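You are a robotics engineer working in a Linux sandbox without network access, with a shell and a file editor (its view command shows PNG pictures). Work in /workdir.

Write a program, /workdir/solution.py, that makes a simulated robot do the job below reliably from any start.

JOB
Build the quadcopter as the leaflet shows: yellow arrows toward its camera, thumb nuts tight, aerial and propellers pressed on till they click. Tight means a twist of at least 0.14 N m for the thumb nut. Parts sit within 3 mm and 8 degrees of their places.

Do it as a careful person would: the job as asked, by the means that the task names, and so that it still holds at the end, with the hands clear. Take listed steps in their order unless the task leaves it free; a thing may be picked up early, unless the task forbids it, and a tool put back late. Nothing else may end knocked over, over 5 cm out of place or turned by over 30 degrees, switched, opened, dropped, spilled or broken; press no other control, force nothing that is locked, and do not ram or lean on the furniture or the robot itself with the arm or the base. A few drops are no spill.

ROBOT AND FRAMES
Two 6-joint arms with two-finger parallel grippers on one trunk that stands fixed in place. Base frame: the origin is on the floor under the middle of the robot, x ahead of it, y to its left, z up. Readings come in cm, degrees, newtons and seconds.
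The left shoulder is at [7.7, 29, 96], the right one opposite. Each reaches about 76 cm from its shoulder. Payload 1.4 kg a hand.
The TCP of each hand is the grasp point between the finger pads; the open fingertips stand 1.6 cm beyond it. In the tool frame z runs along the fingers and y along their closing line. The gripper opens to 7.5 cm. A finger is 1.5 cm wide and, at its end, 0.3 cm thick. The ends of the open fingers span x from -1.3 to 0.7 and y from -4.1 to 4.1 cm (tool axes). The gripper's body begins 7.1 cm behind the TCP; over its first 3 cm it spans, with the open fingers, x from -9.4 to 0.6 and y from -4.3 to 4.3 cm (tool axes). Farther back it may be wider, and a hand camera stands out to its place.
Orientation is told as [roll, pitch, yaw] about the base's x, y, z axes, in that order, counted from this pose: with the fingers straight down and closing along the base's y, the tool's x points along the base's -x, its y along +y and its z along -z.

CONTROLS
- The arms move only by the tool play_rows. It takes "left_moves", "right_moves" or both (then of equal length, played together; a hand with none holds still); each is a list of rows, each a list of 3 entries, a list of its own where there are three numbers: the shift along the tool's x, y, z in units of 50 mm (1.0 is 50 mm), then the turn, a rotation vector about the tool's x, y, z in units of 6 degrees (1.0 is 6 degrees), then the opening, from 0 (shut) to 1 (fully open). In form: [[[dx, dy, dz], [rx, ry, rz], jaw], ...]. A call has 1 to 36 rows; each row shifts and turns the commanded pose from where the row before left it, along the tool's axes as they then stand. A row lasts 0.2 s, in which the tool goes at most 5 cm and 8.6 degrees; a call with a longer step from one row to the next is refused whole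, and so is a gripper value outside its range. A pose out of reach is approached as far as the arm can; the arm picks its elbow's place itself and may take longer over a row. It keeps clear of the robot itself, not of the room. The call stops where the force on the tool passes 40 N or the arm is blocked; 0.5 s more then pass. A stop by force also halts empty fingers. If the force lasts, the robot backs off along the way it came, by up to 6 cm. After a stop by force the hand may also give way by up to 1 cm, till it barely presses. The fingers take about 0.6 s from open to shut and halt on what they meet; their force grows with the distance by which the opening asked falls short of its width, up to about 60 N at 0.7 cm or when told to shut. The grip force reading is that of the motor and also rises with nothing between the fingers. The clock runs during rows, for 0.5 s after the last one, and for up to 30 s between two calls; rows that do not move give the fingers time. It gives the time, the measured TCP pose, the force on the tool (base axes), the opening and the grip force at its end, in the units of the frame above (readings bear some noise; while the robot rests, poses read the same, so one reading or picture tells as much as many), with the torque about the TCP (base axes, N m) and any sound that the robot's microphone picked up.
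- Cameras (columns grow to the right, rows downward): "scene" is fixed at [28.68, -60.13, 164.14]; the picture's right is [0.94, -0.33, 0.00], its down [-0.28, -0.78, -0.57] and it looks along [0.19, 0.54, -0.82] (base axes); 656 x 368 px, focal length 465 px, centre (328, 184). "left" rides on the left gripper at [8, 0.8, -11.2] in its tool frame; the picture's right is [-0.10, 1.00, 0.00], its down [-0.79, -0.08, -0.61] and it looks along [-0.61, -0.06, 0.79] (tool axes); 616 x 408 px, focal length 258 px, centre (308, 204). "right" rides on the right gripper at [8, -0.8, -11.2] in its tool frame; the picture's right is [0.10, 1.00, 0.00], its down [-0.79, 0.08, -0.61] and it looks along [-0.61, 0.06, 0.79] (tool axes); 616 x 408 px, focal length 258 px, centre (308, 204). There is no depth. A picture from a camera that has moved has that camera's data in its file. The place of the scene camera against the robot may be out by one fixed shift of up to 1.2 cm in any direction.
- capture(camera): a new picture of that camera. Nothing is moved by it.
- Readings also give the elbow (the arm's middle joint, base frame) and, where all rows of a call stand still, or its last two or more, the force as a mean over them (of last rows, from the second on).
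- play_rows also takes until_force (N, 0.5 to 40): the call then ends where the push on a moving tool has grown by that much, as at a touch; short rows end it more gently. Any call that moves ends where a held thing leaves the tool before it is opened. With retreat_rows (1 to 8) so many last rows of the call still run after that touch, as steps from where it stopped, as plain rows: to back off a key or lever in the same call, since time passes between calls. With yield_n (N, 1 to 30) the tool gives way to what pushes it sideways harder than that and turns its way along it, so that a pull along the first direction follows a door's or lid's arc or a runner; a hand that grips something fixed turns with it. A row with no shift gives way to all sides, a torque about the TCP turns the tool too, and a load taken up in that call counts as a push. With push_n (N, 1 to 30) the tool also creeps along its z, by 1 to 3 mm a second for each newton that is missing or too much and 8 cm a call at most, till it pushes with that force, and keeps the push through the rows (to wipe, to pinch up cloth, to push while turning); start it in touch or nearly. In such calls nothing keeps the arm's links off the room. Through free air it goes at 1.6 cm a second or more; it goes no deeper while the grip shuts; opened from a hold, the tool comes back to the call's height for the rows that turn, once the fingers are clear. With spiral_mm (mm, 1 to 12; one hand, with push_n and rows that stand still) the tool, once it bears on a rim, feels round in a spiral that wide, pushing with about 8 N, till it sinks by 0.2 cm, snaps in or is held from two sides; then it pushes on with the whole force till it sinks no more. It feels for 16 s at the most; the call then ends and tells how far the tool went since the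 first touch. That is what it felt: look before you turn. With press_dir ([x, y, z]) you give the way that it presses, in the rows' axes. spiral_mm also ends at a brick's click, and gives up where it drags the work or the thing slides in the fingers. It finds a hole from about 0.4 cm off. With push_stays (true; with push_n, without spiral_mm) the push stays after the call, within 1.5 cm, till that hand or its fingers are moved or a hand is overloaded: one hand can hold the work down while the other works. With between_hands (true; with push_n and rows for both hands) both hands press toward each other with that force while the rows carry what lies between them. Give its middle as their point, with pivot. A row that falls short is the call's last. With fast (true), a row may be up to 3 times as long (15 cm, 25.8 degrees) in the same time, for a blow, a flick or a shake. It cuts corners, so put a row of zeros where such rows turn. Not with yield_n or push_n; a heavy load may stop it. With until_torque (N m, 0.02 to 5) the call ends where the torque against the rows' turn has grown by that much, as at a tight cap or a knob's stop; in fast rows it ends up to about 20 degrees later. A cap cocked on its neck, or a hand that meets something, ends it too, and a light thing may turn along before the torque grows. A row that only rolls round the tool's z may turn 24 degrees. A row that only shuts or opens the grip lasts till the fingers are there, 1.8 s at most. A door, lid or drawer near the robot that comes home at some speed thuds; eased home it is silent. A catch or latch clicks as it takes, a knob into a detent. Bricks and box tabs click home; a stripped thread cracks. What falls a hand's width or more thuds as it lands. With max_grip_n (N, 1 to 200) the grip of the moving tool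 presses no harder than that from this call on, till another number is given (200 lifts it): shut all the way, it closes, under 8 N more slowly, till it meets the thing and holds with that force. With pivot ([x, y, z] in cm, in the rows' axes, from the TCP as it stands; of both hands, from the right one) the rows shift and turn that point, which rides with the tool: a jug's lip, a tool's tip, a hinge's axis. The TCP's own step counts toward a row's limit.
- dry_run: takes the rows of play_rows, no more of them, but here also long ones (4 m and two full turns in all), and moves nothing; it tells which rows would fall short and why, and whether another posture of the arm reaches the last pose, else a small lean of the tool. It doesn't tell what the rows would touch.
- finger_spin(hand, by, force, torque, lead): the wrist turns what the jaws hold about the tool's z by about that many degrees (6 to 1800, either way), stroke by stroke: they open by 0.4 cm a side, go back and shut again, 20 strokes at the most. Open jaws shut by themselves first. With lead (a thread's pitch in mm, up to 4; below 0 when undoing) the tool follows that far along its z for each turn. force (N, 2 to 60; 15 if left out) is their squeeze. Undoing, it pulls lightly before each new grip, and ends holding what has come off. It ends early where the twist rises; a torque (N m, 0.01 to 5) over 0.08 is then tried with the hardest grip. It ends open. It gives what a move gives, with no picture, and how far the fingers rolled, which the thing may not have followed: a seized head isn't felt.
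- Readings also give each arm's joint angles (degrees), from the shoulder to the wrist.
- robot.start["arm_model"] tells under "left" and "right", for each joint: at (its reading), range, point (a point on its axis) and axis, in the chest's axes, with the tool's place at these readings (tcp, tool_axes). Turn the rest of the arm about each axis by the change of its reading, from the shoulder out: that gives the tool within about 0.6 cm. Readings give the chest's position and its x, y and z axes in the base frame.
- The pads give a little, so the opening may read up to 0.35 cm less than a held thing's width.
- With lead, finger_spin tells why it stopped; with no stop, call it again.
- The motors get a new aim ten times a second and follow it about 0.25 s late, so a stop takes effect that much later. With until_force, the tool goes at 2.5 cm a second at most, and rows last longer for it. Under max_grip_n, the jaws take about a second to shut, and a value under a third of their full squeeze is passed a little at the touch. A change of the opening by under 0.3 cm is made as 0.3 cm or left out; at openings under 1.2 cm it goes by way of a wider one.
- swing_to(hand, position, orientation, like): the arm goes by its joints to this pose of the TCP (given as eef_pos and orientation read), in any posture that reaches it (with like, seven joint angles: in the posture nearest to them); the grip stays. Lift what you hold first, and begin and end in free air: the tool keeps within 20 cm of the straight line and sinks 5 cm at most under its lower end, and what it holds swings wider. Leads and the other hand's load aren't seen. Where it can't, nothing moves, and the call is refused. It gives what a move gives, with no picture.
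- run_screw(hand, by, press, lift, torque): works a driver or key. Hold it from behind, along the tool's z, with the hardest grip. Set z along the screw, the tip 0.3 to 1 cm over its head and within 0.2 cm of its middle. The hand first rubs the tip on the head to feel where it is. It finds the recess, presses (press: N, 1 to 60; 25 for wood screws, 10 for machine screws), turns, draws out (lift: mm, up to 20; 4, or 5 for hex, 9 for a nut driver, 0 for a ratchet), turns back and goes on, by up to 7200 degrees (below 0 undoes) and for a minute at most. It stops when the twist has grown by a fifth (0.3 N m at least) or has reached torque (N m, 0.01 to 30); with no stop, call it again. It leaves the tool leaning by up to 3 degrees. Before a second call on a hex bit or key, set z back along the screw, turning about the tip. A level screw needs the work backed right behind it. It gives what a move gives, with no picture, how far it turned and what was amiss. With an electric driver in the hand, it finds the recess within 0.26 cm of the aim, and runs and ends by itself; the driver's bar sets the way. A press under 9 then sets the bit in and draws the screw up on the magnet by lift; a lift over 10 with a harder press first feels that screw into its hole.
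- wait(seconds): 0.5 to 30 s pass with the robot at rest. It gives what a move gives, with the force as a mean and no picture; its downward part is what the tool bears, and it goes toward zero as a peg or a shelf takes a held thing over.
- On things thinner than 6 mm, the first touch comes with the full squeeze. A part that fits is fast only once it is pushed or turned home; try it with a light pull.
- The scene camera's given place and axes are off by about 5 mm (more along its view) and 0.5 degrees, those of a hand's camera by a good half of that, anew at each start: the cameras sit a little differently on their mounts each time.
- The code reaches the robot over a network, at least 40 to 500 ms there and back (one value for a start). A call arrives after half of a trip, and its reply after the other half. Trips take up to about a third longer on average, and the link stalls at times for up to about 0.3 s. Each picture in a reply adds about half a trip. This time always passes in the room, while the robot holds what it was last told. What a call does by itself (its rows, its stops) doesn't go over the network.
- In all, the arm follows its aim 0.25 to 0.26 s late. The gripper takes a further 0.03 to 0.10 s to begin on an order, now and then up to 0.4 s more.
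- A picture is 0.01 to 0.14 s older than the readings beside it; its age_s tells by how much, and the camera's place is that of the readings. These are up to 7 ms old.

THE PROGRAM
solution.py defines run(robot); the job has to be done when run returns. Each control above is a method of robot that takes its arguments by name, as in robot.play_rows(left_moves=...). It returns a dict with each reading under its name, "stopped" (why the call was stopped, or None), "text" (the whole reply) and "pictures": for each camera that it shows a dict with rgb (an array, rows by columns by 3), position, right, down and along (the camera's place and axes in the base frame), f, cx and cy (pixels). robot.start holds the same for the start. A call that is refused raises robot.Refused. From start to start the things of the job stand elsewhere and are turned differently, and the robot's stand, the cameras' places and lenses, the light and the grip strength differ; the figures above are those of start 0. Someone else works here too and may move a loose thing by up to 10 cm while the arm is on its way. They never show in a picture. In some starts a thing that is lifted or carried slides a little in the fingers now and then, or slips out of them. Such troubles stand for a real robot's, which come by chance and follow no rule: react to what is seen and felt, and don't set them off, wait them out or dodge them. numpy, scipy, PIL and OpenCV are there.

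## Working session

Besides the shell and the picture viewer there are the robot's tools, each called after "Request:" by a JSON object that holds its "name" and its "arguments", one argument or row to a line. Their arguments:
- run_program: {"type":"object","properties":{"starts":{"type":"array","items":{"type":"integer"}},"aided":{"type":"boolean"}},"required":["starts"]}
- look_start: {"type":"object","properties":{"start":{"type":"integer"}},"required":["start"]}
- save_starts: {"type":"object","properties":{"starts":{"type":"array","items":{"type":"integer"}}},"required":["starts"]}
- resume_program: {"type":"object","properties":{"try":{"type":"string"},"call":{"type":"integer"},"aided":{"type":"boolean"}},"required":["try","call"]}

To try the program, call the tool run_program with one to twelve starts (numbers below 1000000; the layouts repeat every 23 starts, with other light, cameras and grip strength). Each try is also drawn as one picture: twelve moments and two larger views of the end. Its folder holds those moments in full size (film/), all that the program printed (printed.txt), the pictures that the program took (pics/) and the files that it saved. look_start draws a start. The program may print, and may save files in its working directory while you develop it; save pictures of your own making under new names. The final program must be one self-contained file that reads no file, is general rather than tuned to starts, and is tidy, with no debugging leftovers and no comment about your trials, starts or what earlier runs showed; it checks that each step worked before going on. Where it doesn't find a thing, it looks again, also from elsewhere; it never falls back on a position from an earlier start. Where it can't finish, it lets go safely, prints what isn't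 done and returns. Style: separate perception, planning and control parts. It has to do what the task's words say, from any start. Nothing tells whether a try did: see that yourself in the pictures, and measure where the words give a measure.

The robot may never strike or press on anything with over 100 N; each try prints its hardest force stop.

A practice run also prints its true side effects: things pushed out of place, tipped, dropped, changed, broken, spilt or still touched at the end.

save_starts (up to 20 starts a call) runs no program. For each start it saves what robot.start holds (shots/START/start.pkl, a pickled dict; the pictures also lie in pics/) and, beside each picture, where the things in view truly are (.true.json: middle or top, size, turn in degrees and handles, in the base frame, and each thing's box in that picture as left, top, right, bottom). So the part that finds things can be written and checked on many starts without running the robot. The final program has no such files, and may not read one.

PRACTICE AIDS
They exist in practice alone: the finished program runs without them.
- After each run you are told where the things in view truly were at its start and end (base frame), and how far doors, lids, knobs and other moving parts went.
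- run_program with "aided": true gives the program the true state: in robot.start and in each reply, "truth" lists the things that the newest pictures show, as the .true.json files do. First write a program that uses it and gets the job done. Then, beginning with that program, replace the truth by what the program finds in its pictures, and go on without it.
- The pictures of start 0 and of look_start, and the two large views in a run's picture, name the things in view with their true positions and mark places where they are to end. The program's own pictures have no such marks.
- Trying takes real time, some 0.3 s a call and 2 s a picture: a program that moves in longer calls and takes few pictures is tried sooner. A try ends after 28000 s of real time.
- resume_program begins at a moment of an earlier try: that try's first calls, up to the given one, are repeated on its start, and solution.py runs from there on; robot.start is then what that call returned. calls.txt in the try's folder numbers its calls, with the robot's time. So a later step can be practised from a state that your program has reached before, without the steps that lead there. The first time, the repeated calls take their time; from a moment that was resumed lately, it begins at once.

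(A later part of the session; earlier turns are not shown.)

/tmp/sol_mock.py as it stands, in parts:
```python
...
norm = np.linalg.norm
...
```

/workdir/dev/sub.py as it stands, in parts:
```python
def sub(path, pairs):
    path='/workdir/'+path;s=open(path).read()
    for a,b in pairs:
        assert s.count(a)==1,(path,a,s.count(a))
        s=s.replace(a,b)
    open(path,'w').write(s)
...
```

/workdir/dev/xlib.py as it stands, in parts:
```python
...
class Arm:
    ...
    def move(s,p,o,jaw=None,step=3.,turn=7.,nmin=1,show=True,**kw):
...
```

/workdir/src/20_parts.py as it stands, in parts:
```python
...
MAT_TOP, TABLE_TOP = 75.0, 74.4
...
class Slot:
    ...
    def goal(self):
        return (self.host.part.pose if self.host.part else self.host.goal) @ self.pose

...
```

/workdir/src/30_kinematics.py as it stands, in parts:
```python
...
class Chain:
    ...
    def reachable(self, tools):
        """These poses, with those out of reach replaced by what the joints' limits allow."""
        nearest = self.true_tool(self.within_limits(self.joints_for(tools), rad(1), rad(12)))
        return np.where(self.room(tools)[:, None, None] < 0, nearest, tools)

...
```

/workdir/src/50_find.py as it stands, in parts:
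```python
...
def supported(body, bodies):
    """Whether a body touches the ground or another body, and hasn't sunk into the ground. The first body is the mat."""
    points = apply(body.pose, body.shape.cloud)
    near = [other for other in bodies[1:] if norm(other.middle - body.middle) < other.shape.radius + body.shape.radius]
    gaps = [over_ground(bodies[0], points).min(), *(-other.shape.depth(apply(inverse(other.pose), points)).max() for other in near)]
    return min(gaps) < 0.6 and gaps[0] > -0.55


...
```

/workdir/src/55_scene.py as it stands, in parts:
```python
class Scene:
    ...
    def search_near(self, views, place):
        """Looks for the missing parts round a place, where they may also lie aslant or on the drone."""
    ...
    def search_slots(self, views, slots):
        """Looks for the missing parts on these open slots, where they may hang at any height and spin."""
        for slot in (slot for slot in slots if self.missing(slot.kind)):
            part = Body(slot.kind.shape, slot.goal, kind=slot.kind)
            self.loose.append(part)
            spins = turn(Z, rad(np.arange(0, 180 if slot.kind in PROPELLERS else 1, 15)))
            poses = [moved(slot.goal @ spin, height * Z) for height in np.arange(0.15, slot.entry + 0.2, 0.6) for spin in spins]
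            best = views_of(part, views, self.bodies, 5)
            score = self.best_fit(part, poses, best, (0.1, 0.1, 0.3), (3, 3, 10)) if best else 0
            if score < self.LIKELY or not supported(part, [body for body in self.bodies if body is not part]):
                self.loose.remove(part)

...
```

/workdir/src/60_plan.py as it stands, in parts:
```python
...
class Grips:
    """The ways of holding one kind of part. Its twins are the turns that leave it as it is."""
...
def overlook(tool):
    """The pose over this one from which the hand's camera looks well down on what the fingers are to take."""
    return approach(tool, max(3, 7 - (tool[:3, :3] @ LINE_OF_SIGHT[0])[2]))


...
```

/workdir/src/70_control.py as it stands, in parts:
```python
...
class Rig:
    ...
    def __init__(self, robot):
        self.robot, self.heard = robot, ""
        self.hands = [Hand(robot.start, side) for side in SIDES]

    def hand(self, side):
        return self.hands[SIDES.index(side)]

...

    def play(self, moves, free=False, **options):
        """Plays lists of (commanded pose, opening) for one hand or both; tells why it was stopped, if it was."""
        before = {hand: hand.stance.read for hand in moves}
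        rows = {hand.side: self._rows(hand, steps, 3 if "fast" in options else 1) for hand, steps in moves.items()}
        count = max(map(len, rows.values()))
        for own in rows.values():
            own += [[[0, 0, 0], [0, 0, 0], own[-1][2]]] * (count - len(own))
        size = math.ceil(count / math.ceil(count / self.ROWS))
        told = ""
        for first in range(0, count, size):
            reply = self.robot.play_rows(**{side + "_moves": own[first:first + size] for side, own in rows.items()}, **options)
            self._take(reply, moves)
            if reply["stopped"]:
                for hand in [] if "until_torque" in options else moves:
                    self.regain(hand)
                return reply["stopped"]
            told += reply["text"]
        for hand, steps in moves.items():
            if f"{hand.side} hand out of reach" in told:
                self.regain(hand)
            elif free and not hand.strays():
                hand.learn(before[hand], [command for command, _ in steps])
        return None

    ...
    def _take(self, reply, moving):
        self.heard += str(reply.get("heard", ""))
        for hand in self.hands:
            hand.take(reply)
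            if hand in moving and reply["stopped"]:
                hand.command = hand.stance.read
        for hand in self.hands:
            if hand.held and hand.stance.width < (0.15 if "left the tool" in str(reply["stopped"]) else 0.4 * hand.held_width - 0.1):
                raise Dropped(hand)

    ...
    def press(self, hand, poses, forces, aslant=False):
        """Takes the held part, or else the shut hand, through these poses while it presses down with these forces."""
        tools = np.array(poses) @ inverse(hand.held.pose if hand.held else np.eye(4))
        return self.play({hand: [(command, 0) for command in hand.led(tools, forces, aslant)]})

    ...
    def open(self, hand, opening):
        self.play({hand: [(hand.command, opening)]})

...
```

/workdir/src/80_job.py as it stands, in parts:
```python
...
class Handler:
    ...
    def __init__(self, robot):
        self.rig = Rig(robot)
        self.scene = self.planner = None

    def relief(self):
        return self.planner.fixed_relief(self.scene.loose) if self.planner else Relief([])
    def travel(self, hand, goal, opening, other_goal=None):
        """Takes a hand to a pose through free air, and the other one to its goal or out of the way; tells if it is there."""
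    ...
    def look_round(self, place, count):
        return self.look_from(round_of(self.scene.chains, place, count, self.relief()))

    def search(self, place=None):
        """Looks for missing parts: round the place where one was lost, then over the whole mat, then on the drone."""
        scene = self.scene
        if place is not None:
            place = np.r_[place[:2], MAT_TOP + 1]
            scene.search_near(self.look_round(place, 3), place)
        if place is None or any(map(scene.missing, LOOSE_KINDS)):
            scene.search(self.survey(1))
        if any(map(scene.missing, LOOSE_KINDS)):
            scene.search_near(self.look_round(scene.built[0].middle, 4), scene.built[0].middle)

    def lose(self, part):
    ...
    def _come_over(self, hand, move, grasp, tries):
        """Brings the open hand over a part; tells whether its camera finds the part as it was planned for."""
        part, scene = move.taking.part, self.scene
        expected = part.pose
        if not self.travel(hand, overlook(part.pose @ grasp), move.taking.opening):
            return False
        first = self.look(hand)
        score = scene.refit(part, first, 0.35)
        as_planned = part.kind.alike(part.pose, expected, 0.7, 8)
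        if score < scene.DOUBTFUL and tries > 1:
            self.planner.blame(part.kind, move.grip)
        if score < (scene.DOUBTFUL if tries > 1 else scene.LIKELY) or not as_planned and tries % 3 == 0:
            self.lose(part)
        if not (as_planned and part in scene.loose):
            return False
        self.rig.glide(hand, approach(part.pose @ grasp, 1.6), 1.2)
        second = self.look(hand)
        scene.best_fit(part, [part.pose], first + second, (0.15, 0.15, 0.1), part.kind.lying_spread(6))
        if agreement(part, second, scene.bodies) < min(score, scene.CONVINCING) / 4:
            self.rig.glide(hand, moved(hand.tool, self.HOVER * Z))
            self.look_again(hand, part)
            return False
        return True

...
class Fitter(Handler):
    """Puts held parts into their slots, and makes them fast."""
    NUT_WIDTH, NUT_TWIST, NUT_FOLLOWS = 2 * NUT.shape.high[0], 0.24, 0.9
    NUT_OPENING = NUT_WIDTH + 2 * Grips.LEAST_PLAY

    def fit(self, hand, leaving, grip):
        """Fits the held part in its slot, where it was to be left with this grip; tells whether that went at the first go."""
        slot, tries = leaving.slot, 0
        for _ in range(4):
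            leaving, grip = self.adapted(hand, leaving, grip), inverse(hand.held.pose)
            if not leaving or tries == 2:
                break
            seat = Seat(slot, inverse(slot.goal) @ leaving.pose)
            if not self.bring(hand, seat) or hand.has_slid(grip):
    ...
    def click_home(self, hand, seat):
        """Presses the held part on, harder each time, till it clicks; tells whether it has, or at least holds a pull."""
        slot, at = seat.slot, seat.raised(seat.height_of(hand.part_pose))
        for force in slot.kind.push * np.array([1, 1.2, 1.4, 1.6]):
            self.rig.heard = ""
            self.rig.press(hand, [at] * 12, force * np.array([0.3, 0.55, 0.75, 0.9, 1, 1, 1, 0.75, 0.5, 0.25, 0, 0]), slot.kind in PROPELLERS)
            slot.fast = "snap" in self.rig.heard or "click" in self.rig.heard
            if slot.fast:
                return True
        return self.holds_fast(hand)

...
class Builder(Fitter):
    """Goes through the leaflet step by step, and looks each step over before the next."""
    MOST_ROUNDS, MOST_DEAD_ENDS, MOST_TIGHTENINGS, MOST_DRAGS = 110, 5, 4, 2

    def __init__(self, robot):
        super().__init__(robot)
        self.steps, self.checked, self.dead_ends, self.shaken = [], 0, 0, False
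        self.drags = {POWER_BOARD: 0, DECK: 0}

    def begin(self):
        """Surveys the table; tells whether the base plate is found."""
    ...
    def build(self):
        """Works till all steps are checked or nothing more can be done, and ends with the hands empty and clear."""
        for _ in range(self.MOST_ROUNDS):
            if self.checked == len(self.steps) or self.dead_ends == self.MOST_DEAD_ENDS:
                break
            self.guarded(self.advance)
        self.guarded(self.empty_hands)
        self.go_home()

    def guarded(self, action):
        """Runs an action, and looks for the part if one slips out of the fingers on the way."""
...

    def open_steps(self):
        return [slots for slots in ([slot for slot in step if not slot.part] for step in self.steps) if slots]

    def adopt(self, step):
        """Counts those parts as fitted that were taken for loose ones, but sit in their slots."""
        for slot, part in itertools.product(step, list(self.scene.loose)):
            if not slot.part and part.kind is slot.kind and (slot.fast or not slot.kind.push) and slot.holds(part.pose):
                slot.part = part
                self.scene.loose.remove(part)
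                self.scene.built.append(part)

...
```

```bash
cd /workdir; sed -n 360,709p src/60_plan.py; cat /tmp/ae.py; cat dev/x_all.py; cat /tmp/mall.sh
```

```text
        spins = rad(np.arange(-180, 180, 7.5) if kind.is_round or kind in PROPELLERS else np.zeros(1))
        poses, widths = leaving.pose @ turn(Z, spins), np.full(len(spins), width)
        tools = poses @ inverse(held.pose)
        costs = self.fixed_relief(self.scene.loose).hand_cost(moved(tools, (slot.left_at + 0.15) * Z), widths, widths + 2 * Grips.LEAST_PLAY)
        costs += reach_cost(chain, tools, slot.entry + 0.5) + push_cost(chain, kind, poses, tools) + 2 * np.abs(spins)
        return Leaving(poses[costs.argmin()], slot, None) if costs.min() < (14 if kind is NUT else 8) else None

    def any_spot(self, chain, kind, grip, width, at):
        """A free and handy spot for a part that is now held so and at this pose; it is set as level as the hand allows."""
        twins = kind.rests[0] @ grips_of(kind).twins
        up = twins[np.argmax(twins[:, 2, :3] @ at[2, :3]), 2, :3]
        relief = self.fixed_relief(self.scene.loose)
        crowded, found = Relief([*self.scene.holders, *self.scene.built, *self.scene.loose]), []
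        for share in (1, 0.75, 0.5, 0.25, 0):
            lying = laid(kind.shape, tipped(at, -up, share))
            if (lying @ grip)[2, 2] > -0.3:
                continue
            steps = self._free_places(kind, lying, crowded, 600)
            fall = max(MAT_TOP + 0.3 - apply(lying @ grip, finger_points(width + 1))[:, 2].min(), 0)
            poses, widths = moved(steps @ lying, fall * Z), np.full(len(steps), width)
            costs = relief.hand_cost(poses @ grip, widths, widths + 2 * Grips.PLAY) + reach_cost(chain, poses @ grip)
            costs += 0.15 * np.abs(steps[:, 0, 3] - 45) + 0.03 * norm(poses[:, :3, 3] - at[:3, 3], axis=1)
            costs += 5 * min(angle_between(up, lying[2, :3]), 1) + 4 * fall
            rest = settled(kind.shape, lying, kind.weight_at)
            found += [(costs[row], Leaving(poses[row], None, steps[row] @ rest)) for row in np.argsort(costs)[:1] if np.isfinite(costs[row])]
        return min(found, key=lambda item: item[0])[1] if found else None

    def _fetching(self, kind, takings):
        """A move that brings a part to a handier spot, by whichever grip can take it up."""
        grips = grips_of(kind)
        for hand, grip in np.transpose(np.unravel_index(np.argsort(takings.costs, None)[:6], takings.costs.shape)):
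            taking = takings.ways[hand, grip]
            leaving = taking and self.any_spot(self.scene.chains[hand], kind, grips.poses[grip], grips.widths[grip], taking.pose)
            if leaving:
                return Move(SIDES[hand], grips.poses[grip], grips.widths[grip], taking, leaving, takings.costs[hand, grip])
        return None

    def _ghosts(self, kind, steps):
        """The parts that will have been fitted when it is the turn of this kind."""
        before = itertools.takewhile(lambda slots: all(slot.kind is not kind for slot in slots), steps)
        return [Body(slot.kind.shape, slot.goal) for slots in before for slot in slots]

    def _shut_in(self, part, steps):
        """Whether a part will lie under those that are fitted before it, or be hard to get at past them."""
        ghosts = self._ghosts(part.kind, steps)
        now, then = (self._takings([part], part.kind, self.fixed_relief(more), Relief([])).costs.min() for more in ([], ghosts))
        return then > now + 1.5 or Relief(ghosts).gaps(part.pose[None], part.shape.cloud, [2])[0, 0] < 0

    def _parking(self, part, steps, waiting):
        """A move that puts a part where it is out of the way of the drone and of the waiting moves."""
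        kind, ghosts = part.kind, self._ghosts(part.kind, steps)
        slots = [slot for slots in steps for slot in slots if slot.kind is kind]
        keep_clear = [Body(slot.kind.shape, moved(slot.goal, [x / 2, y / 2, 0])) for slot in steps[0] for x, y in CORNERS]
        for move in waiting:
            for at in (move.taking.pose, move.leaving.pose):
                keep_clear += [Body(shape, at @ move.grip) for shape in (HAND, *FINGERS)] + [Body(move.taking.part.shape, at)]
        spots = Table(kind)
        self._add_spots([part], self._fittings(slots, ghosts), spots, ghosts, keep_clear)
        return self._cleared(self._best(kind, self._takings([part], kind, self.fixed_relief()), spots), steps, waiting)

    def _cleared(self, move, steps, waiting):
        """The move itself, or the one that takes away a loose part that is in its way."""
        if move is None:
            return None
        part = move.taking.part
        poses = np.array([move.taking.pose, move.leaving.pose])
        widths, openings = np.full(2, move.width), np.array([move.taking.opening, move.width + 2 * Grips.LEAST_PLAY])
        for other in self.scene.loose:
            if other is not part and norm(poses[:, :3, 3] - other.middle, axis=1).min() < 28:
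                relief = Relief([other])
                if np.isinf(relief.hand_cost(poses @ move.grip, widths, openings).sum() + relief.part_cost(part.kind, poses[1:])[0]):
                    waits = len(waiting) > 2 or any(other is earlier.taking.part for earlier in waiting)
                    return None if waits else self._parking(other, steps, waiting + [move])
        return move

    def _takings(self, parts, kind, fixed, loose=None):
        table, grips = Table(kind), grips_of(kind)
        for part in parts:
            found = grips.usable(grips.loosely(part.pose), part.pose, fixed)
            crowding = (loose or self.loose_relief(part)).hand_cost(found.tools, found.widths, found.openings)
            costs = found.costs + np.minimum(crowding, self.CLEARING_COST) + self.setbacks[kind][found.grips]
            costs += fixed.sight_cost(found.tools) + min(self.tries[kind], 4) * RANDOM.uniform(0, 1, len(costs))
            for hand, chain in enumerate(self.scene.chains):
                table.offer(hand, found.grips, costs + reach_cost(chain, found.tools),
                            lambda row: Taking(part, found.poses[row], found.openings[row]))
        return table

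    def _fittings(self, slots, ghosts):
        kind = slots[0].kind
        table, grips, fixed, loose = Table(kind), grips_of(kind), self.fixed_relief(ghosts), self.loose_relief()
        spins = rad(np.arange(0, 360, 15.0) if kind.is_round or kind in PROPELLERS else np.zeros(1))
        for slot in slots:
            goal = moved(slot.goal, slot.left_at * Z)
            found = grips.usable(grips.at(goal @ turn(Z, spins), play=Grips.LEAST_PLAY), goal, fixed, spun=True)
            crowding = loose.hand_cost(found.tools, found.widths, found.openings)
            costs = found.costs + np.minimum(crowding, self.CLEARING_COST) + grips.fitting[found.grips]
            costs += repeat_cost(slot.tried, found.tools)
            if kind is NUT:
                costs += fixed.hand_cost(turn(Z, -FIRST_TWIST, goal[:3, 3]) @ found.tools, found.widths, found.openings)
            for hand, chain in enumerate(self.scene.chains):
                effort = reach_cost(chain, found.tools, slot.entry + 1.2) + push_cost(chain, kind, found.poses, found.tools)
                table.offer(hand, found.grips, costs + effort, lambda row: Leaving(moved(found.poses[row], -slot.left_at * Z), slot, None))
        return table

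    def _add_spots(self, parts, goals, spots, ghosts, keep_clear=()):
        """Offers to the table of spots those from which further moves lead these parts to the goals."""
        scene, kind, layers = self.scene, parts[0].kind, []
        staying = [part for part in scene.loose if [part] != parts]
        relief = self.fixed_relief([*ghosts, *staying])
        crowded = Relief([*scene.holders, *scene.built, *staying, *ghosts, *keep_clear])
        for rest in kind.rests[:kind.rests_on_mat]:
            steps = self._free_places(kind, rest, crowded, 80 if kind.is_round else 300)
            if len(steps):
                taking = self._spot_table(kind, True, rest, steps, relief)
                alike = kind not in PROPELLERS or rest[2, 2] < 0.9
                layers.append((rest, steps, taking[0], *(taking if alike else self._spot_table(kind, False, rest, steps, relief))))
        for rest, steps, taking, leaving, poses in layers * 4:
            onward = (taking + np.minimum(goals.costs, spots.costs)).min((1, 2)) + self.MOVE_COST + 1.5 * (rest[2, 2] < 0.9)
            carried = cdist(steps[:, :2, 3], [part.middle[:2] for part in parts]).min(1)
            totals = leaving + (onward + 0.025 * carried)[:, None, None]
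            for hand, (best, costs) in enumerate(zip(totals.argmin(0), totals.min(0))):
                spots.offer(hand, np.arange(len(best)), costs, lambda row: Leaving(poses(best[row], hand, row), None, steps[best[row]] @ rest))

    def _free_places(self, kind, rest, relief, count):
        """Up to so many random shifts and turns that bring a part from its rest to where it lies free on the mat."""
        outline, found = thinned(kind.shape.cloud, 0.8), np.zeros((0, 4, 4))
        for margin, enough in [(2, count)] * 8 + [(1, count // 4)] * 4:
            if len(found) < enough:
                places = apply(self.scene.mat.pose, RANDOM.uniform([-16, -40, 0], [12, 40, 0], (3000, 3)))
                steps = shift(*places.T[:2]) @ turn(Z, RANDOM.uniform(-np.pi, np.pi, len(places)))
                steps = steps[relief.gaps(moved(steps @ rest, -MAT_TOP / 2 * Z), outline, [margin])[0] > 0]
                found = np.concatenate([found, steps[self._on_mat(kind, steps @ rest)]])
        return found[:count]

    def _on_mat(self, kind, poses):
        return beyond_mat(self.scene.mat, apply(poses, kind.shape.corners[::4])).max(-1) < -1

    def _spot_table(self, kind, taking, rest, steps, relief):
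        """The cost for each spot, hand and grip, and a function that gives the pose of the part gripped so."""
        grips, middle = grips_of(kind), shift(*self.scene.mat.pose[:2, 3])
        at = middle @ rest
        found = grips.usable(grips.at(at @ grips.twins) if taking else grips.lapsing(at), at, Relief([self.scene.mat]))
        steps = steps @ inverse(middle)
        tools = steps[:, None] @ found.tools
        reach = np.array([reach_cost(chain, tools.reshape(-1, 4, 4)).reshape(tools.shape[:2]) for chain in self.scene.chains])
        spots, rows = np.nonzero(np.isfinite(reach).any(0))
        room = relief.hand_cost(tools[spots, rows], found.widths[rows], found.openings[rows]) + found.costs[rows]
        room += relief.sight_cost(tools[spots, rows]) if taking else 0
        table = np.full((len(steps), len(SIDES), len(grips.poses)), np.inf)
        chosen = np.zeros(table.shape, int)
        for hand, costs in enumerate(room + reach[:, spots, rows]):
            order = np.argsort(-costs)
            cells = spots[order], hand, found.grips[rows[order]]
            table[cells], chosen[cells] = costs[order], rows[order]
        return table, lambda spot, hand, grip: steps[spot] @ found.poses[chosen[spot, hand, grip]]

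    def is_awkward(self, board):
        """Whether a board is hard to grip where it lies, even with no loose part in the way, or has been missed too often."""
        return self._takings([board], board.kind, self.fixed_relief(), Relief([])).costs.min() + self.tries[board.kind] > self.AWKWARD

    def dragging(self, board):
        """The hand that can best draw a board nearer with its shut fingertips on the rim, and its poses on the way, or None."""
        rim = apply(board.pose, [(x, y, BOARD_THICK) for x, y in itertools.product((-2.9, 0, 2.9), repeat=2) if x or y])
        loose, drags = [part for part in self.scene.loose if part is not board], []
        own, others, obstacles = Relief([board]), self.fixed_relief(loose), Relief([*self.scene.holders, *self.scene.built, *loose])
        for (side, chain), swerve in itertools.product(zip(SIDES, self.scene.chains), rad(np.arange(-60, 61, 20))):
            bearing = heading(board.middle - chain.foot)
            way = apply(turn(Z, bearing + swerve), -DRAG_LENGTH * X)
            if (board.middle + way)[0] < self.scene.mat.middle[0] - 10:
                continue
            tools = tool_pose(rim[:, None, None], bearing + rad([[-25], [0], [25]]), rad([25, 35, 40, 45, 50])).reshape(-1, 4, 4) @ shift(-0.6, 0, -1.55)
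            shut = np.zeros(len(tools))
            costs = sum(relief.hand_cost(moved(tools, share * way + 0.4 * Z), shut, shut) for relief, share in ((own, 0), (others, 0), (others, 1)))
            costs += reach_cost(chain, tools) - 0.1 * (tools[:, :3, 3] - board.middle) @ way + RANDOM.uniform(0, 0.5, len(tools))
            blocked = np.mean(obstacles.gaps(moved(board.pose, np.linspace(0.3, 1, 4)[:, None] * way), board.shape.cloud, [0]) < -0.2)
            drags.append((costs.min() + 4 * blocked + abs(swerve), side, moved(tools[costs.argmin()], np.linspace(0, 1, 9)[:, None] * way)))
        cost, *drag = min(drags, key=lambda drag: drag[0], default=[np.inf])
        return drag if np.isfinite(cost) else None

    def stroke(self, slot):
        """The hand that can best give a seated nut clockwise strokes, and its poses on the way; the first is noted as tried."""
        leans, axis = rad(np.arange(-20, 61, 5)), slot.goal[:3, 3]
        tips = np.c_[0.35 * np.sin(leans), 0 * leans, 0.35 + 0.55 * np.abs(np.sin(leans))]
        tools = shift(*axis) @ turn(Z, rad(np.arange(0, 360, 3.0))) @ (tool_pose(tips, 0, leans) @ shift(z=-1.55))[:, None]
        tools, rows = np.tile(tools.reshape(-1, 4, 4), (len(STROKE_ROWS), 1, 1)), np.repeat(STROKE_ROWS, tools[..., 0, 0].size)
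        relief, widths = self.fixed_relief(self.scene.loose, slot.part), np.full(len(tools), 2 * NUT.shape.high[0])
        costs = np.mean([relief.hand_cost(turn(Z, -share * rows * STROKE_STEP, axis) @ tools, widths, widths + 2 * Grips.LEAST_PLAY)
                         for share in np.linspace(0, 1, 5)], 0)
        costs += 2 * tools[:, 2, 2] + 12 / rows + repeat_cost(slot.tried, tools) * slot.tightenings
        costs = np.array([costs + reach_cost(chain, tools) + twist_cost(chain, tools, axis, rows * STROKE_STEP) for chain in self.scene.chains])
        hand, best = np.unravel_index(costs.argmin(), costs.shape)
        if np.isinf(costs[hand, best]):
            raise ValueError(f"no hand can get at the {slot.name}")
        slot.tried.append(tools[best])
        return SIDES[hand], turn(Z, -STROKE_STEP * np.arange(rows[best] + 1), axis) @ tools[best]

    @staticmethod
    def _best(kind, takings, leavings):
        totals, grips = takings.costs + leavings.costs, grips_of(kind)
        best = hand, grip = np.unravel_index(totals.argmin(), totals.shape)
        if np.isfinite(totals[best]):
            return Move(SIDES[hand], grips.poses[grip], grips.widths[grip], takings.ways[best], leavings.ways[best], totals[best])
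        return None


# ================================================================================= planning: routes

# Balls round the hand and the wrist: x, y, z and radius in the tool's axes.
HAND_BALLS = np.array([(0, 0, 0, 1.9), (-1, 2.5, -1, 2.7), (-1, -2.5, -1, 2.7), (-3, 0, -4.5, 5.2), (-4.4, 0, -8, 6),
                       (-4.4, 0, -13, 4), (-4.4, 0, -17, 5), (8.6, 0, -12, 2.7), (3.5, 0, -12.5, 2.2)])
FOREARM_RADIUS, ARMS_APART = 4.5, 5.2
# Left hand's stations for the survey: x, y, z, and bearing, lean and spin in degrees.
SURVEY = [(60, 40, 92, -30, 30, 45), (54, 48, 88, -30, 15, 45), (48, 48, 88, 0, 0, 90), (36, 48, 88, -30, 30, 0),
          (42, 32, 88, 30, 15, -45), (60, 32, 92, 30, 30, 0), (54, 24, 92, 0, 15, 0), (42, 24, 88, 0, -10, 0),
          (36, 0, 92, 0, 15, 0), (48, 0, 92, -30, 15, 90), (54, 8, 92, -30, 15, 90), (60, 24, 92, -30, 15, 90)]


def survey_stations(relief, scatter):
    """Pairs of poses; the right hand goes round the mirrored stations half a round later, which keeps the hands apart."""
    left = np.array(SURVEY, float)
    stations = np.vstack([left, np.roll(left * [1, -1, 1, -1, 1, -1], len(left) // 2, axis=0)])
    stations += scatter * RANDOM.uniform([-3, -3, 0, -8, -5, -15], [0, 3, 0, 8, 5, 15], stations.shape)
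    tools = tool_pose(stations[:, :3], *rad(stations[:, 3:].T))
    tools[:, 2, 3] += np.clip(3 - relief.gaps(tools, np.vstack([FINGERTIPS, HAND_BULK]), [2], FULL_OPENING)[0], 0, 6)
    return zip(*np.split(tools, 2))


def approach(tool, height):
    """The pose so high over this one from which the fingers come in aslant, the more so the more they lean."""
    return moved(tool, height * Z - 1.4 * tool[:3, 2] * [1, 1, 0])


def overlook(tool):
    """The pose over this one from which the hand's camera looks well down on what the fingers are to take."""
    return approach(tool, max(3, 7 - (tool[:3, :3] @ LINE_OF_SIGHT[0])[2]))


def lead_in(part, grasp):
    """From how far beside a grasp the fingers slide in: those that shut along a propeller's blades come from its dome."""
    return 0.6 * part.pose[:3, 2] * [1, 1, 0] * (part.kind in PROPELLERS and abs(grasp[0, 1]) > 0.8)


def home_pose(chain):
    return tool_pose((44, 40 * chain.sign, 96), 0, rad(15))


def aside_pose(chain):
    return tool_pose((30, 48 * chain.sign, 100), 0, rad(15))


def paced(route, speed=1.0):
    """Thins a dense route out to one pose a row, easing in and out."""
    shifts = norm(np.diff(route[:, :3, 3], axis=0), axis=1) / 4.0
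    turns = norm(rotvec(inverse(route[:-1]) @ route[1:]), axis=1) / rad(8)
    effort = np.r_[0, np.cumsum(np.maximum(shifts, turns))] / speed
    count = math.ceil(effort[-1] + 1.9)
    rates = np.minimum(np.minimum(np.arange(1, count + 1) * 0.35, (np.arange(count, 0, -1) - 0.6) * 0.35), 1)
    return route[np.minimum(np.searchsorted(effort, np.cumsum(rates) / rates.sum() * effort[-1]), len(route) - 1)]


def route_between(chain, start, goal, relief, load):
    """Rows of poses from start to goal: straight up, over the relief by even turns of the joints, straight down.

    The load holds the points of what is carried, in the tool's axes.
    """
    points = np.vstack([FINGERTIPS, SHANKS, HAND_BULK, np.c_[load, np.zeros(len(load))]])
    for level in np.arange(min(start[2, 3], goal[2, 3]), MAT_TOP + 30, 1.5):
        ends = np.array([moved(at, max(level - at[2, 3], 0) * Z) for at in (start, goal)])
        swing = chain.true_tool(np.linspace(*chain.joints_for(chain.reachable(ends)), 120))
        away = np.minimum(*(norm(swing[:, :3, 3] - at[:3, 3], axis=1) + 5 * angle_between(swing[:, :3, 0], at[:3, 0]) for at in ends))
        gaps = np.minimum(*(relief.gaps(swing, points, [2], width)[0] for width in (0, FULL_OPENING)))
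        if np.all(gaps > np.minimum(1 + 0.5 * away, 3)):
            break
    rise, descent = chain.reachable(blend(start, ends[0], 40)), chain.reachable(blend(ends[1], goal, 40))
    return paced(np.concatenate([[start], rise, swing[1:-1], descent]))


def arm_balls(chain, tools):
    """Balls round the forearm and the hand for each of these poses."""
    points = apply(chain.placement(), chain.forward(chain.joints_for(tools))[1])
    forearm = points[:, 2:3] + np.linspace(0, 1, 5)[:, None] * (points[:, 3:4] - points[:, 2:3])
    return np.concatenate([apply(tools, HAND_BALLS[:, :3]), forearm], 1), np.r_[HAND_BALLS[:, 3], [FOREARM_RADIUS] * 5]


def arm_gaps(chain, tools, other_chain, other_tools):
    """The gap between the two arms for each pair of their poses."""
    (a, radii), (b, other_radii) = arm_balls(chain, tools), arm_balls(other_chain, other_tools)
    distances = cdist(a.reshape(-1, 3), b.reshape(-1, 3)).reshape(*a.shape[:2], *b.shape[:2])
    return (distances - radii[:, None, None] - other_radii).min((1, 3))


def staggered(chains, routes):
    """The two routes with one of them delayed as little as keeps the arms apart, or None if nothing does."""
    gaps = arm_gaps(chains[0], routes[0], chains[1], routes[1])
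    clear = ndimage.minimum_filter(gaps, 3, mode="nearest") >= min(ARMS_APART, gaps[0, 0] - 0.7, gaps[-1, -1] - 0.7)
    lengths = np.array(gaps.shape)
    delays = [np.array([max(-k, 0), max(k, 0)]) for k in range(-lengths[1] - 1, lengths[0] + 2)]
    for delay in sorted(delays, key=lambda delay: ((lengths + delay).max(), delay.sum())):
        rows = np.clip(np.arange((lengths + delay).max())[:, None] - delay, 0, lengths - 1)
        if clear[rows[:, 0], rows[:, 1]].all():
            return [route[own] for route, own in zip(routes, rows.T)]
    return None


def viewpoints(chain, point, distances, slopes, relief):
    """Random free poses from which a hand's camera sees a point within these distances and slopes, and its lines of sight."""
    count = 5000
    bearings = heading(point - chain.foot) + RANDOM.uniform(-1.3, 1.3, count)
    lenses = tool_pose((0, 0, 0), bearings, RANDOM.uniform(-0.2, 0.9, count), RANDOM.uniform(-1.5, 1.5, count)) @ chain.mount
    sights = (lenses[:, :3, :3] @ unit(RANDOM.uniform([-0.75, -0.5, 1], [0.75, -0.22, 1], (count, 3)))[..., None])[..., 0]
    lenses[:, :3, 3] = point - RANDOM.uniform(*distances, (count, 1)) * sights
    tools = lenses @ inverse(chain.mount)
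    rows = np.flatnonzero((chain.room(tools) > 2) & (-sights[:, 2] > slopes[0]) & (-sights[:, 2] < slopes[1]))
    rows = rows[relief.gaps(tools[rows], np.vstack([FINGERTIPS, HAND_BULK]), [2], FULL_OPENING)[0] > 3]
    return tools[rows], point - lenses[rows, :3, 3]


def watch_pose(chain, present, point, other_chain, other_tools, other_width, relief, built, margin):
    """A pose clear of the other hand's, from which an idle hand's camera sees a point well past the first of these."""
    tools, sights = viewpoints(chain, point, (15, 30), (0.2, 0.8), relief)
    rows = arm_gaps(chain, tools, other_chain, other_tools).min(1) > ARMS_APART + margin
    if not rows.any():
        return None
    tools, sights = tools[rows], sights[rows]
    sideways = unit(np.cross(point - (other_tools[0] @ other_chain.mount)[:3, 3], Z))
    merits = np.abs(unit(sights) @ sideways) + 0.3 * unit(sights)[:, 2] - norm(sights, axis=1) / 25 - norm(tools[:, :3, 3] - present[:3, 3], axis=1) / 150
    marks = np.array([(0.7 * a, 0.7 * b, z) for a, b in CORNERS for z in (0, 1)] + [(0, 0, 0.2)] * 4)
    eyes, towards = np.repeat(point - sights, len(marks), 0), (sights[:, None] + marks).reshape(-1, 3)
    hidden = np.zeros(len(eyes), bool)
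    fingers = [Body(shape, other_tools[0] @ shift(y=side * other_width / 2)) for shape, side in zip(FINGERS, (1, -1))]
    for body in [Body(HAND, other_tools[0]), *fingers, *built]:
        hidden |= body.shape.cast(apply(inverse(body.pose), eyes), unit(towards) @ body.pose[:3, :3])[0] < norm(towards, axis=1) - 0.9
    return tools[np.argmax(merits - 2 * hidden.reshape(len(tools), -1).mean(1))]


def round_of(chains, point, count, relief):
    """So many pairs of poses from which the hands see a point from sides as different as can be."""
    choices, seen, pairs = [viewpoints(chain, point, (22, 34), (0.45, 1), relief) for chain in chains], [], []
    for _ in range(count):
        pair = [aside_pose(chain) for chain in chains]
        for own in np.argsort([norm(chain.foot - point) for chain in chains]):
            tools, sights = choices[own]
            rows = np.flatnonzero(arm_gaps(chains[own], tools, chains[1 - own], pair[1 - own][None])[:, 0] > ARMS_APART + 4)
            if len(rows):
                novelty = cdist(unit(sights[rows]), seen).min(1) if seen else 0
                best = rows[np.argmax(novelty - norm(sights[rows], axis=1) / 40)]
                pair[own] = tools[best]
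                seen.append(unit(sights[best]))
        pairs.append(pair)
    return pairs
exec(open('/tmp/np0.py').read())
for run,call in (('026_98',36),('026_98',59),('026_98',761),('026_98',770),('026_98',806),('026_98',815),('026_98',862)):
    r,P,sc,pl,steps=load(run,call);part=[p for p in sc.loose if p.kind is AERIAL][0];kind=AERIAL
    tk=pl._takings([part],kind,pl.fixed_relief());f=pl._fetching(kind,tk)
    g=grips_of(kind);lo=g.loosely(part.pose);us=g.usable(lo,part.pose,pl.fixed_relief());rc=reach_cost(sc.chains[1],us.tools);rl=reach_cost(sc.chains[1],lo.tools)
    show=lambda m: m and ('%.1f'%m.cost,_f(m.taking.pose@m.grip),'w%.1f/%.1f'%(m.width,m.taking.opening),'room %.1f'%sc.chains[SIDES.index(m.side)].room((m.taking.pose@m.grip)[None])[0])
    print(call,part.pose[:3,3].round(1),part.pose[:3,2].round(2),'take %.1f (%d)'%(tk.costs.min(),np.isfinite(tk.costs).sum()),'loose',len(lo.costs),'reachable',np.isfinite(rl).sum(),'usable',len(us.costs),'both',np.isfinite(rc).sum(),show(f),'shut',pl._shut_in(part,steps) if call<100 else '',call<100 and show(pl._parking(part,steps,[])))
def run(robot):
    traced(robot, whole)
#!/bin/bash
n=$1
python3 /tmp/m2.py $n > /tmp/mock_$n.txt 2>&1
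echo "$n moves $(grep -c MOVE /tmp/mock_$n.txt) nm $(grep -c 'NO MOVE' /tmp/mock_$n.txt) false $(grep -c False /tmp/mock_$n.txt) tb $(grep -c Trace /tmp/mock_$n.txt) $(head -1 /tmp/mock_$n.txt | cut -c1-120) $(tail -1 /tmp/mock_$n.txt | cut -c1-80)"
```

```bash
cd /workdir; cat > /tmp/e1.py <<'EOF'
exec(open('/workdir/dev/sub.py').read())
sub('src/80_job.py',[
("""        self.scene = self.planner = None

    def relief(self):""","""        self.scene, self.planner, self.steps = None, None, []

    def open_steps(self):
        return [slots for slots in ([slot for slot in step if not slot.part] for step in self.steps) if slots]

    def relief(self):"""),
("""            place = np.r_[place[:2], MAT_TOP + 1]
            scene.search_near(self.look_round(place, 3), place)
""","""            self._search_round(np.r_[place[:2], MAT_TOP + 1], 3)
"""),
("""            scene.search_near(self.look_round(scene.built[0].middle, 4), scene.built[0].middle)
""","""            self._search_round(scene.built[0].middle, 4)

    def _search_round(self, place, count):
        views = self.look_round(place, count)
        self.scene.search_near(views, place)
        for slots in self.open_steps()[:1]:
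            self.scene.search_slots(views, [slot for slot in slots if norm((slot.goal[:3, 3] - place)[:2]) < 18])
"""),
("""    def open_steps(self):
        return [slots for slots in ([slot for slot in step if not slot.part] for step in self.steps) if slots]

    def adopt(""","""    def adopt("""),
("""        self.steps, self.checked, self.dead_ends, self.shaken = [], 0, 0, False
""","""        self.checked, self.dead_ends, self.shaken = 0, 0, False
"""),
("""        if not self.travel(hand, overlook(part.pose @ grasp), move.taking.opening):
""","""        if not self.travel(hand, hand.chain.reachable(overlook(part.pose @ grasp)[None])[0], move.taking.opening):
"""),
("""            self.rig.press(hand, [at] * 12, force * np.array([0.3, 0.55, 0.75, 0.9, 1, 1, 1, 0.75, 0.5, 0.25, 0, 0]), slot.kind in PROPELLERS)
            slot.fast = "snap" in self.rig.heard or "click" in self.rig.heard
""","""            try:
                self.rig.press(hand, [at] * len(self.PUSH_COURSE), force * self.PUSH_COURSE, slot.kind in PROPELLERS)
            except Dropped:
                if not self.rig.has_clicked():
                    raise
            slot.fast = self.rig.has_clicked()
"""),
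("""    NUT_OPENING = NUT_WIDTH + 2 * Grips.LEAST_PLAY
""","""    NUT_OPENING = NUT_WIDTH + 2 * Grips.LEAST_PLAY
    PUSH_COURSE = np.array([0.3, 0.55, 0.75, 0.9, 1, 1, 1, 0.75, 0.5, 0.25, 0, 0])
"""),
("MOST_ROUNDS, MOST_DEAD_ENDS, MOST_TIGHTENINGS, MOST_DRAGS = 110, 5, 4, 2","MOST_SECONDS, MOST_DEAD_ENDS, MOST_TIGHTENINGS, MOST_DRAGS = 3000, 9, 4, 2"),
("""        for _ in range(self.MOST_ROUNDS):
            if self.checked == len(self.steps) or self.dead_ends == self.MOST_DEAD_ENDS:
                break
            self.guarded(self.advance)
""","""        while self.checked < len(self.steps) and self.dead_ends < self.MOST_DEAD_ENDS and self.rig.clock < self.MOST_SECONDS:
            self.guarded(self.advance)
"""),
])
sub('src/70_control.py',[
("""        self.robot, self.heard = robot, ""
""","""        self.robot, self.heard, self.clock = robot, "", 0.0
"""),
("""        self.heard += str(reply.get("heard", ""))
""","""        self.heard, self.clock = self.heard + str(reply.get("heard", "")), reply["clock"]
"""),
("""    def play(self, moves""","""    def has_clicked(self):
        return "snap" in self.heard or "click" in self.heard

    def play(self, moves"""),
])
sub('src/55_scene.py',[("if score < self.LIKELY or not supported(part, [body","if score < self.CONVINCING or not supported(part, [body")])
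EOF
python3 /tmp/e1.py; sed -n 135,160p src/70_control.py; grep -n "def reachable" -A22 src/30_kinematics.py; grep -n "def room" -A16 src/30_kinematics.py; grep -n "SET ASIDE" -B14 -A26 runs/026_104/trace.txt | cut -c1-200 | head -90; cat /tmp/m2.py
```

```text
        with contextlib.suppress(self.robot.Refused):
            self._take(self.robot.swing_to(hand=hand.side, position=position, orientation=orientation, like=joints), [hand])

    def _take(self, reply, moving):
        self.heard, self.clock = self.heard + str(reply.get("heard", "")), reply["clock"]
        for hand in self.hands:
            hand.take(reply)
            if hand in moving and reply["stopped"]:
                hand.command = hand.stance.read
        for hand in self.hands:
            if hand.held and hand.stance.width < (0.15 if "left the tool" in str(reply["stopped"]) else 0.4 * hand.held_width - 0.1):
                raise Dropped(hand)

    @staticmethod
    def _rows(hand, steps, pace):
        """The rows to these steps. The robot counts in hundredths of a cm and of a degree, so each row makes up for the last."""
        rows = []
        for target, opening in steps:
            way = offset(hand.command, target)
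            for command in blend(hand.command, target, max(1, math.ceil(max(norm(way[:3]) / 4.9, norm(way[3:]) / rad(8.5)) / pace))):
                step = offset(hand.command, command)
                cm, degrees = step[:3].round(2), np.degrees(step[3:]).round(2)
                rows.append([(cm / 5).tolist(), (degrees / 6).tolist(), float(min(opening / FULL_OPENING, 1))])
                hand.command, hand.opening = hand.command @ nudge(np.r_[cm, rad(degrees)]), opening
        return rows

116:    def reachable(self, tools):
117-        """These poses, with those out of reach replaced by what the joints' limits allow."""
118-        nearest = self.true_tool(self.within_limits(self.joints_for(tools), rad(1), rad(12)))
119-        return np.where(self.room(tools)[:, None, None] < 0, nearest, tools)
120-
121-    def command_for(self, tool):
122-        """The poses that the arm reads when its tool truly has these."""
123-        joints = self.joints_for(tool)
124-        return self.forward(joints)[0] @ inverse(self.true_tool(joints)) @ tool
125-
126-    def lead(self, joints, point, aslant=False):
127-        """How far the joints' commands must lead for a point in the tool's axes to press down with 1 N.
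128-
129-        Aslant, it also presses sideways, as far as that spares the soft joints.
130-        """
131-        tool, points, axes = self.forward(joints)
132-        levers = tool[..., :3, 3] + (tool[..., :3, :3] @ np.asarray(point)[..., None])[..., 0]
133-        rates = np.cross(axes, levers[..., None, :] - points) / self.STIFFNESS[:, None]
134-        level, down = rates[..., :2], -rates[..., 2:]
135-        across = np.swapaxes(level, -1, -2)
136-        return (down - aslant * level @ np.linalg.solve(across @ level + 1.3e-4 * np.eye(2), across @ down))[..., 0]
137-
138-    def true_tool(self, joints):
101:    def room(self, tool):
102-        """How far the tool can move at these poses before the arm meets a limit (below 0: out of reach)."""
103-        true, spare = self.solve(inverse(self.placement()) @ tool)
104-        joints = true - self.calibration[:6]
105-        to_limit = np.minimum(joints - self.limits[:, 0], self.limits[:, 1] - joints).min(-1) - rad(1)
106-        to_straight = joints[..., 2] - self.crook - rad(12)
107-        return np.minimum(np.minimum(spare - 0.25, 10 * to_straight), 20 * to_limit)
108-
109-    def within_limits(self, joints, margin, least_bend):
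110-        """The nearest joint angles that keep off the limits; too straight an arm is bent with its wrist nearly in place."""
111-        _, upper, fore, _ = self.lengths
112-        bending = np.array([0, -fore, upper + fore, -upper, 0, 0]) / (upper + fore)
113-        joints = joints + bending * np.maximum(self.crook + least_bend - joints[..., 2:3], 0)
114-        return np.clip(joints, self.limits[:, 0] + margin, self.limits[:, 1] - margin)
115-
116-    def reachable(self, tools):
117-        """These poses, with those out of reach replaced by what the joints' limits allow."""
# runs the built solution.py against the replayed survey + kinematic mock, as a smoke test
import sys,pickle,glob,os
os.environ['OPENBLAS_NUM_THREADS']='1'
os.chdir('/tmp');exec(open('/workdir/solution.py').read());exec(open('/workdir/dev/data.py').read())
src=open('/workdir/dev/mock.py').read();exec(src[src.index('class Mock'):src.index('def mocked')])
n=int(sys.argv[1]);m=Mock(n)
def _begin(b):
    ch,V,sc=load_scene(n)
    for h in b.rig.hands: h.chain.calibration=ch[h.side].calibration;h.stance.refresh()
    sc.chains=[h.chain for h in b.rig.hands];sc.built[0].pose=shift(*sc.built[0].pose[:3,3])@turn(Z,heading(sc.built[0].pose[:3,0]))
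    b.scene=sc;b.planner=Planner(sc);b.steps=leaflet_steps(sc.built[0]);sc.carried=[];sc.mat_colours={};b.go_home();return True
Builder.begin=_begin
exec(src[src.index('agreement=lambda'):])
run(m);print('\n'.join(l for l in LOG if len(sys.argv)>2 or 'MOVE' in l or 'DRAG' in l or 'Trace' in l or 'False' in l));print(m.clock,m.worst)grep: runs/026_104/trace.txt: No such file or directory
```

```bash
cd /workdir; cat /tmp/np0.py; cat /tmp/ss.py
```

```text
exec(open('/tmp/rel.py').read().split("if __name__")[0])
def load(run,call):
    f=glob.glob(f'/workdir/runs/{run[:3]}_start{run[4:]}')[0];r=Replay(f);PP=pickle.load(open(f+'/points.pkl','rb'))
    P=PP[max(k for k in PP if k<=call)];sc=scene_at(P,r.start);ch,_=views_at(r,P,[]);sc.chains=list(ch.values())
    steps=leaflet_steps(sc.built[0])
    for s,k in zip([s for st in steps for s in st],P['slots']): s.part=None if k is None else sc.built[k]
    return r,P,sc,Planner(sc),[x for x in ([s for s in st if not s.part] for st in steps) if x]
_f=lambda T:'(%.1f,%.1f,%.1f) L%.0f b%.0f' % (*T[:3, 3], np.degrees(np.arctan2(-T[2, 0], -T[2, 2])), np.degrees(heading(np.cross(T[:3, 1], Z))))
exec(open('/tmp/np0.py').read())
import sys
def test(run,c,n=6,kinds=None):
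    r,P,sc,pl,steps=load(run,c-1)
    calls=[i for i in range(c-20,c+1) if r.L[i][0]=='capture'][-n:]
    ch,V=views_at(r,P,calls);sc.balance(V);sc.carried=[]
    slots=steps[0]
    for s in slots:
        keep=list(sc.loose);sc.loose=[p for p in sc.loose if p.kind is not s.kind]
        bf=sc.best_fit;out=[]
        sc.best_fit=lambda p,*a:(out.append((bf(p,*a),p)),out[-1][0])[1]
        t=time.time();sc.search_slots(V,[s]);del sc.best_fit
        print(run,c,s.name,'entry',s.entry,[('%.2f'%a,(p.pose-s.goal)[:3,3].round(2),p in sc.loose) for a,p in out],'%.1fs'%(time.time()-t),flush=True);sc.loose=keep
for a in sys.argv[1:]:
    run,c,*n=a.split(':');test(run,int(c),*map(int,n))
```

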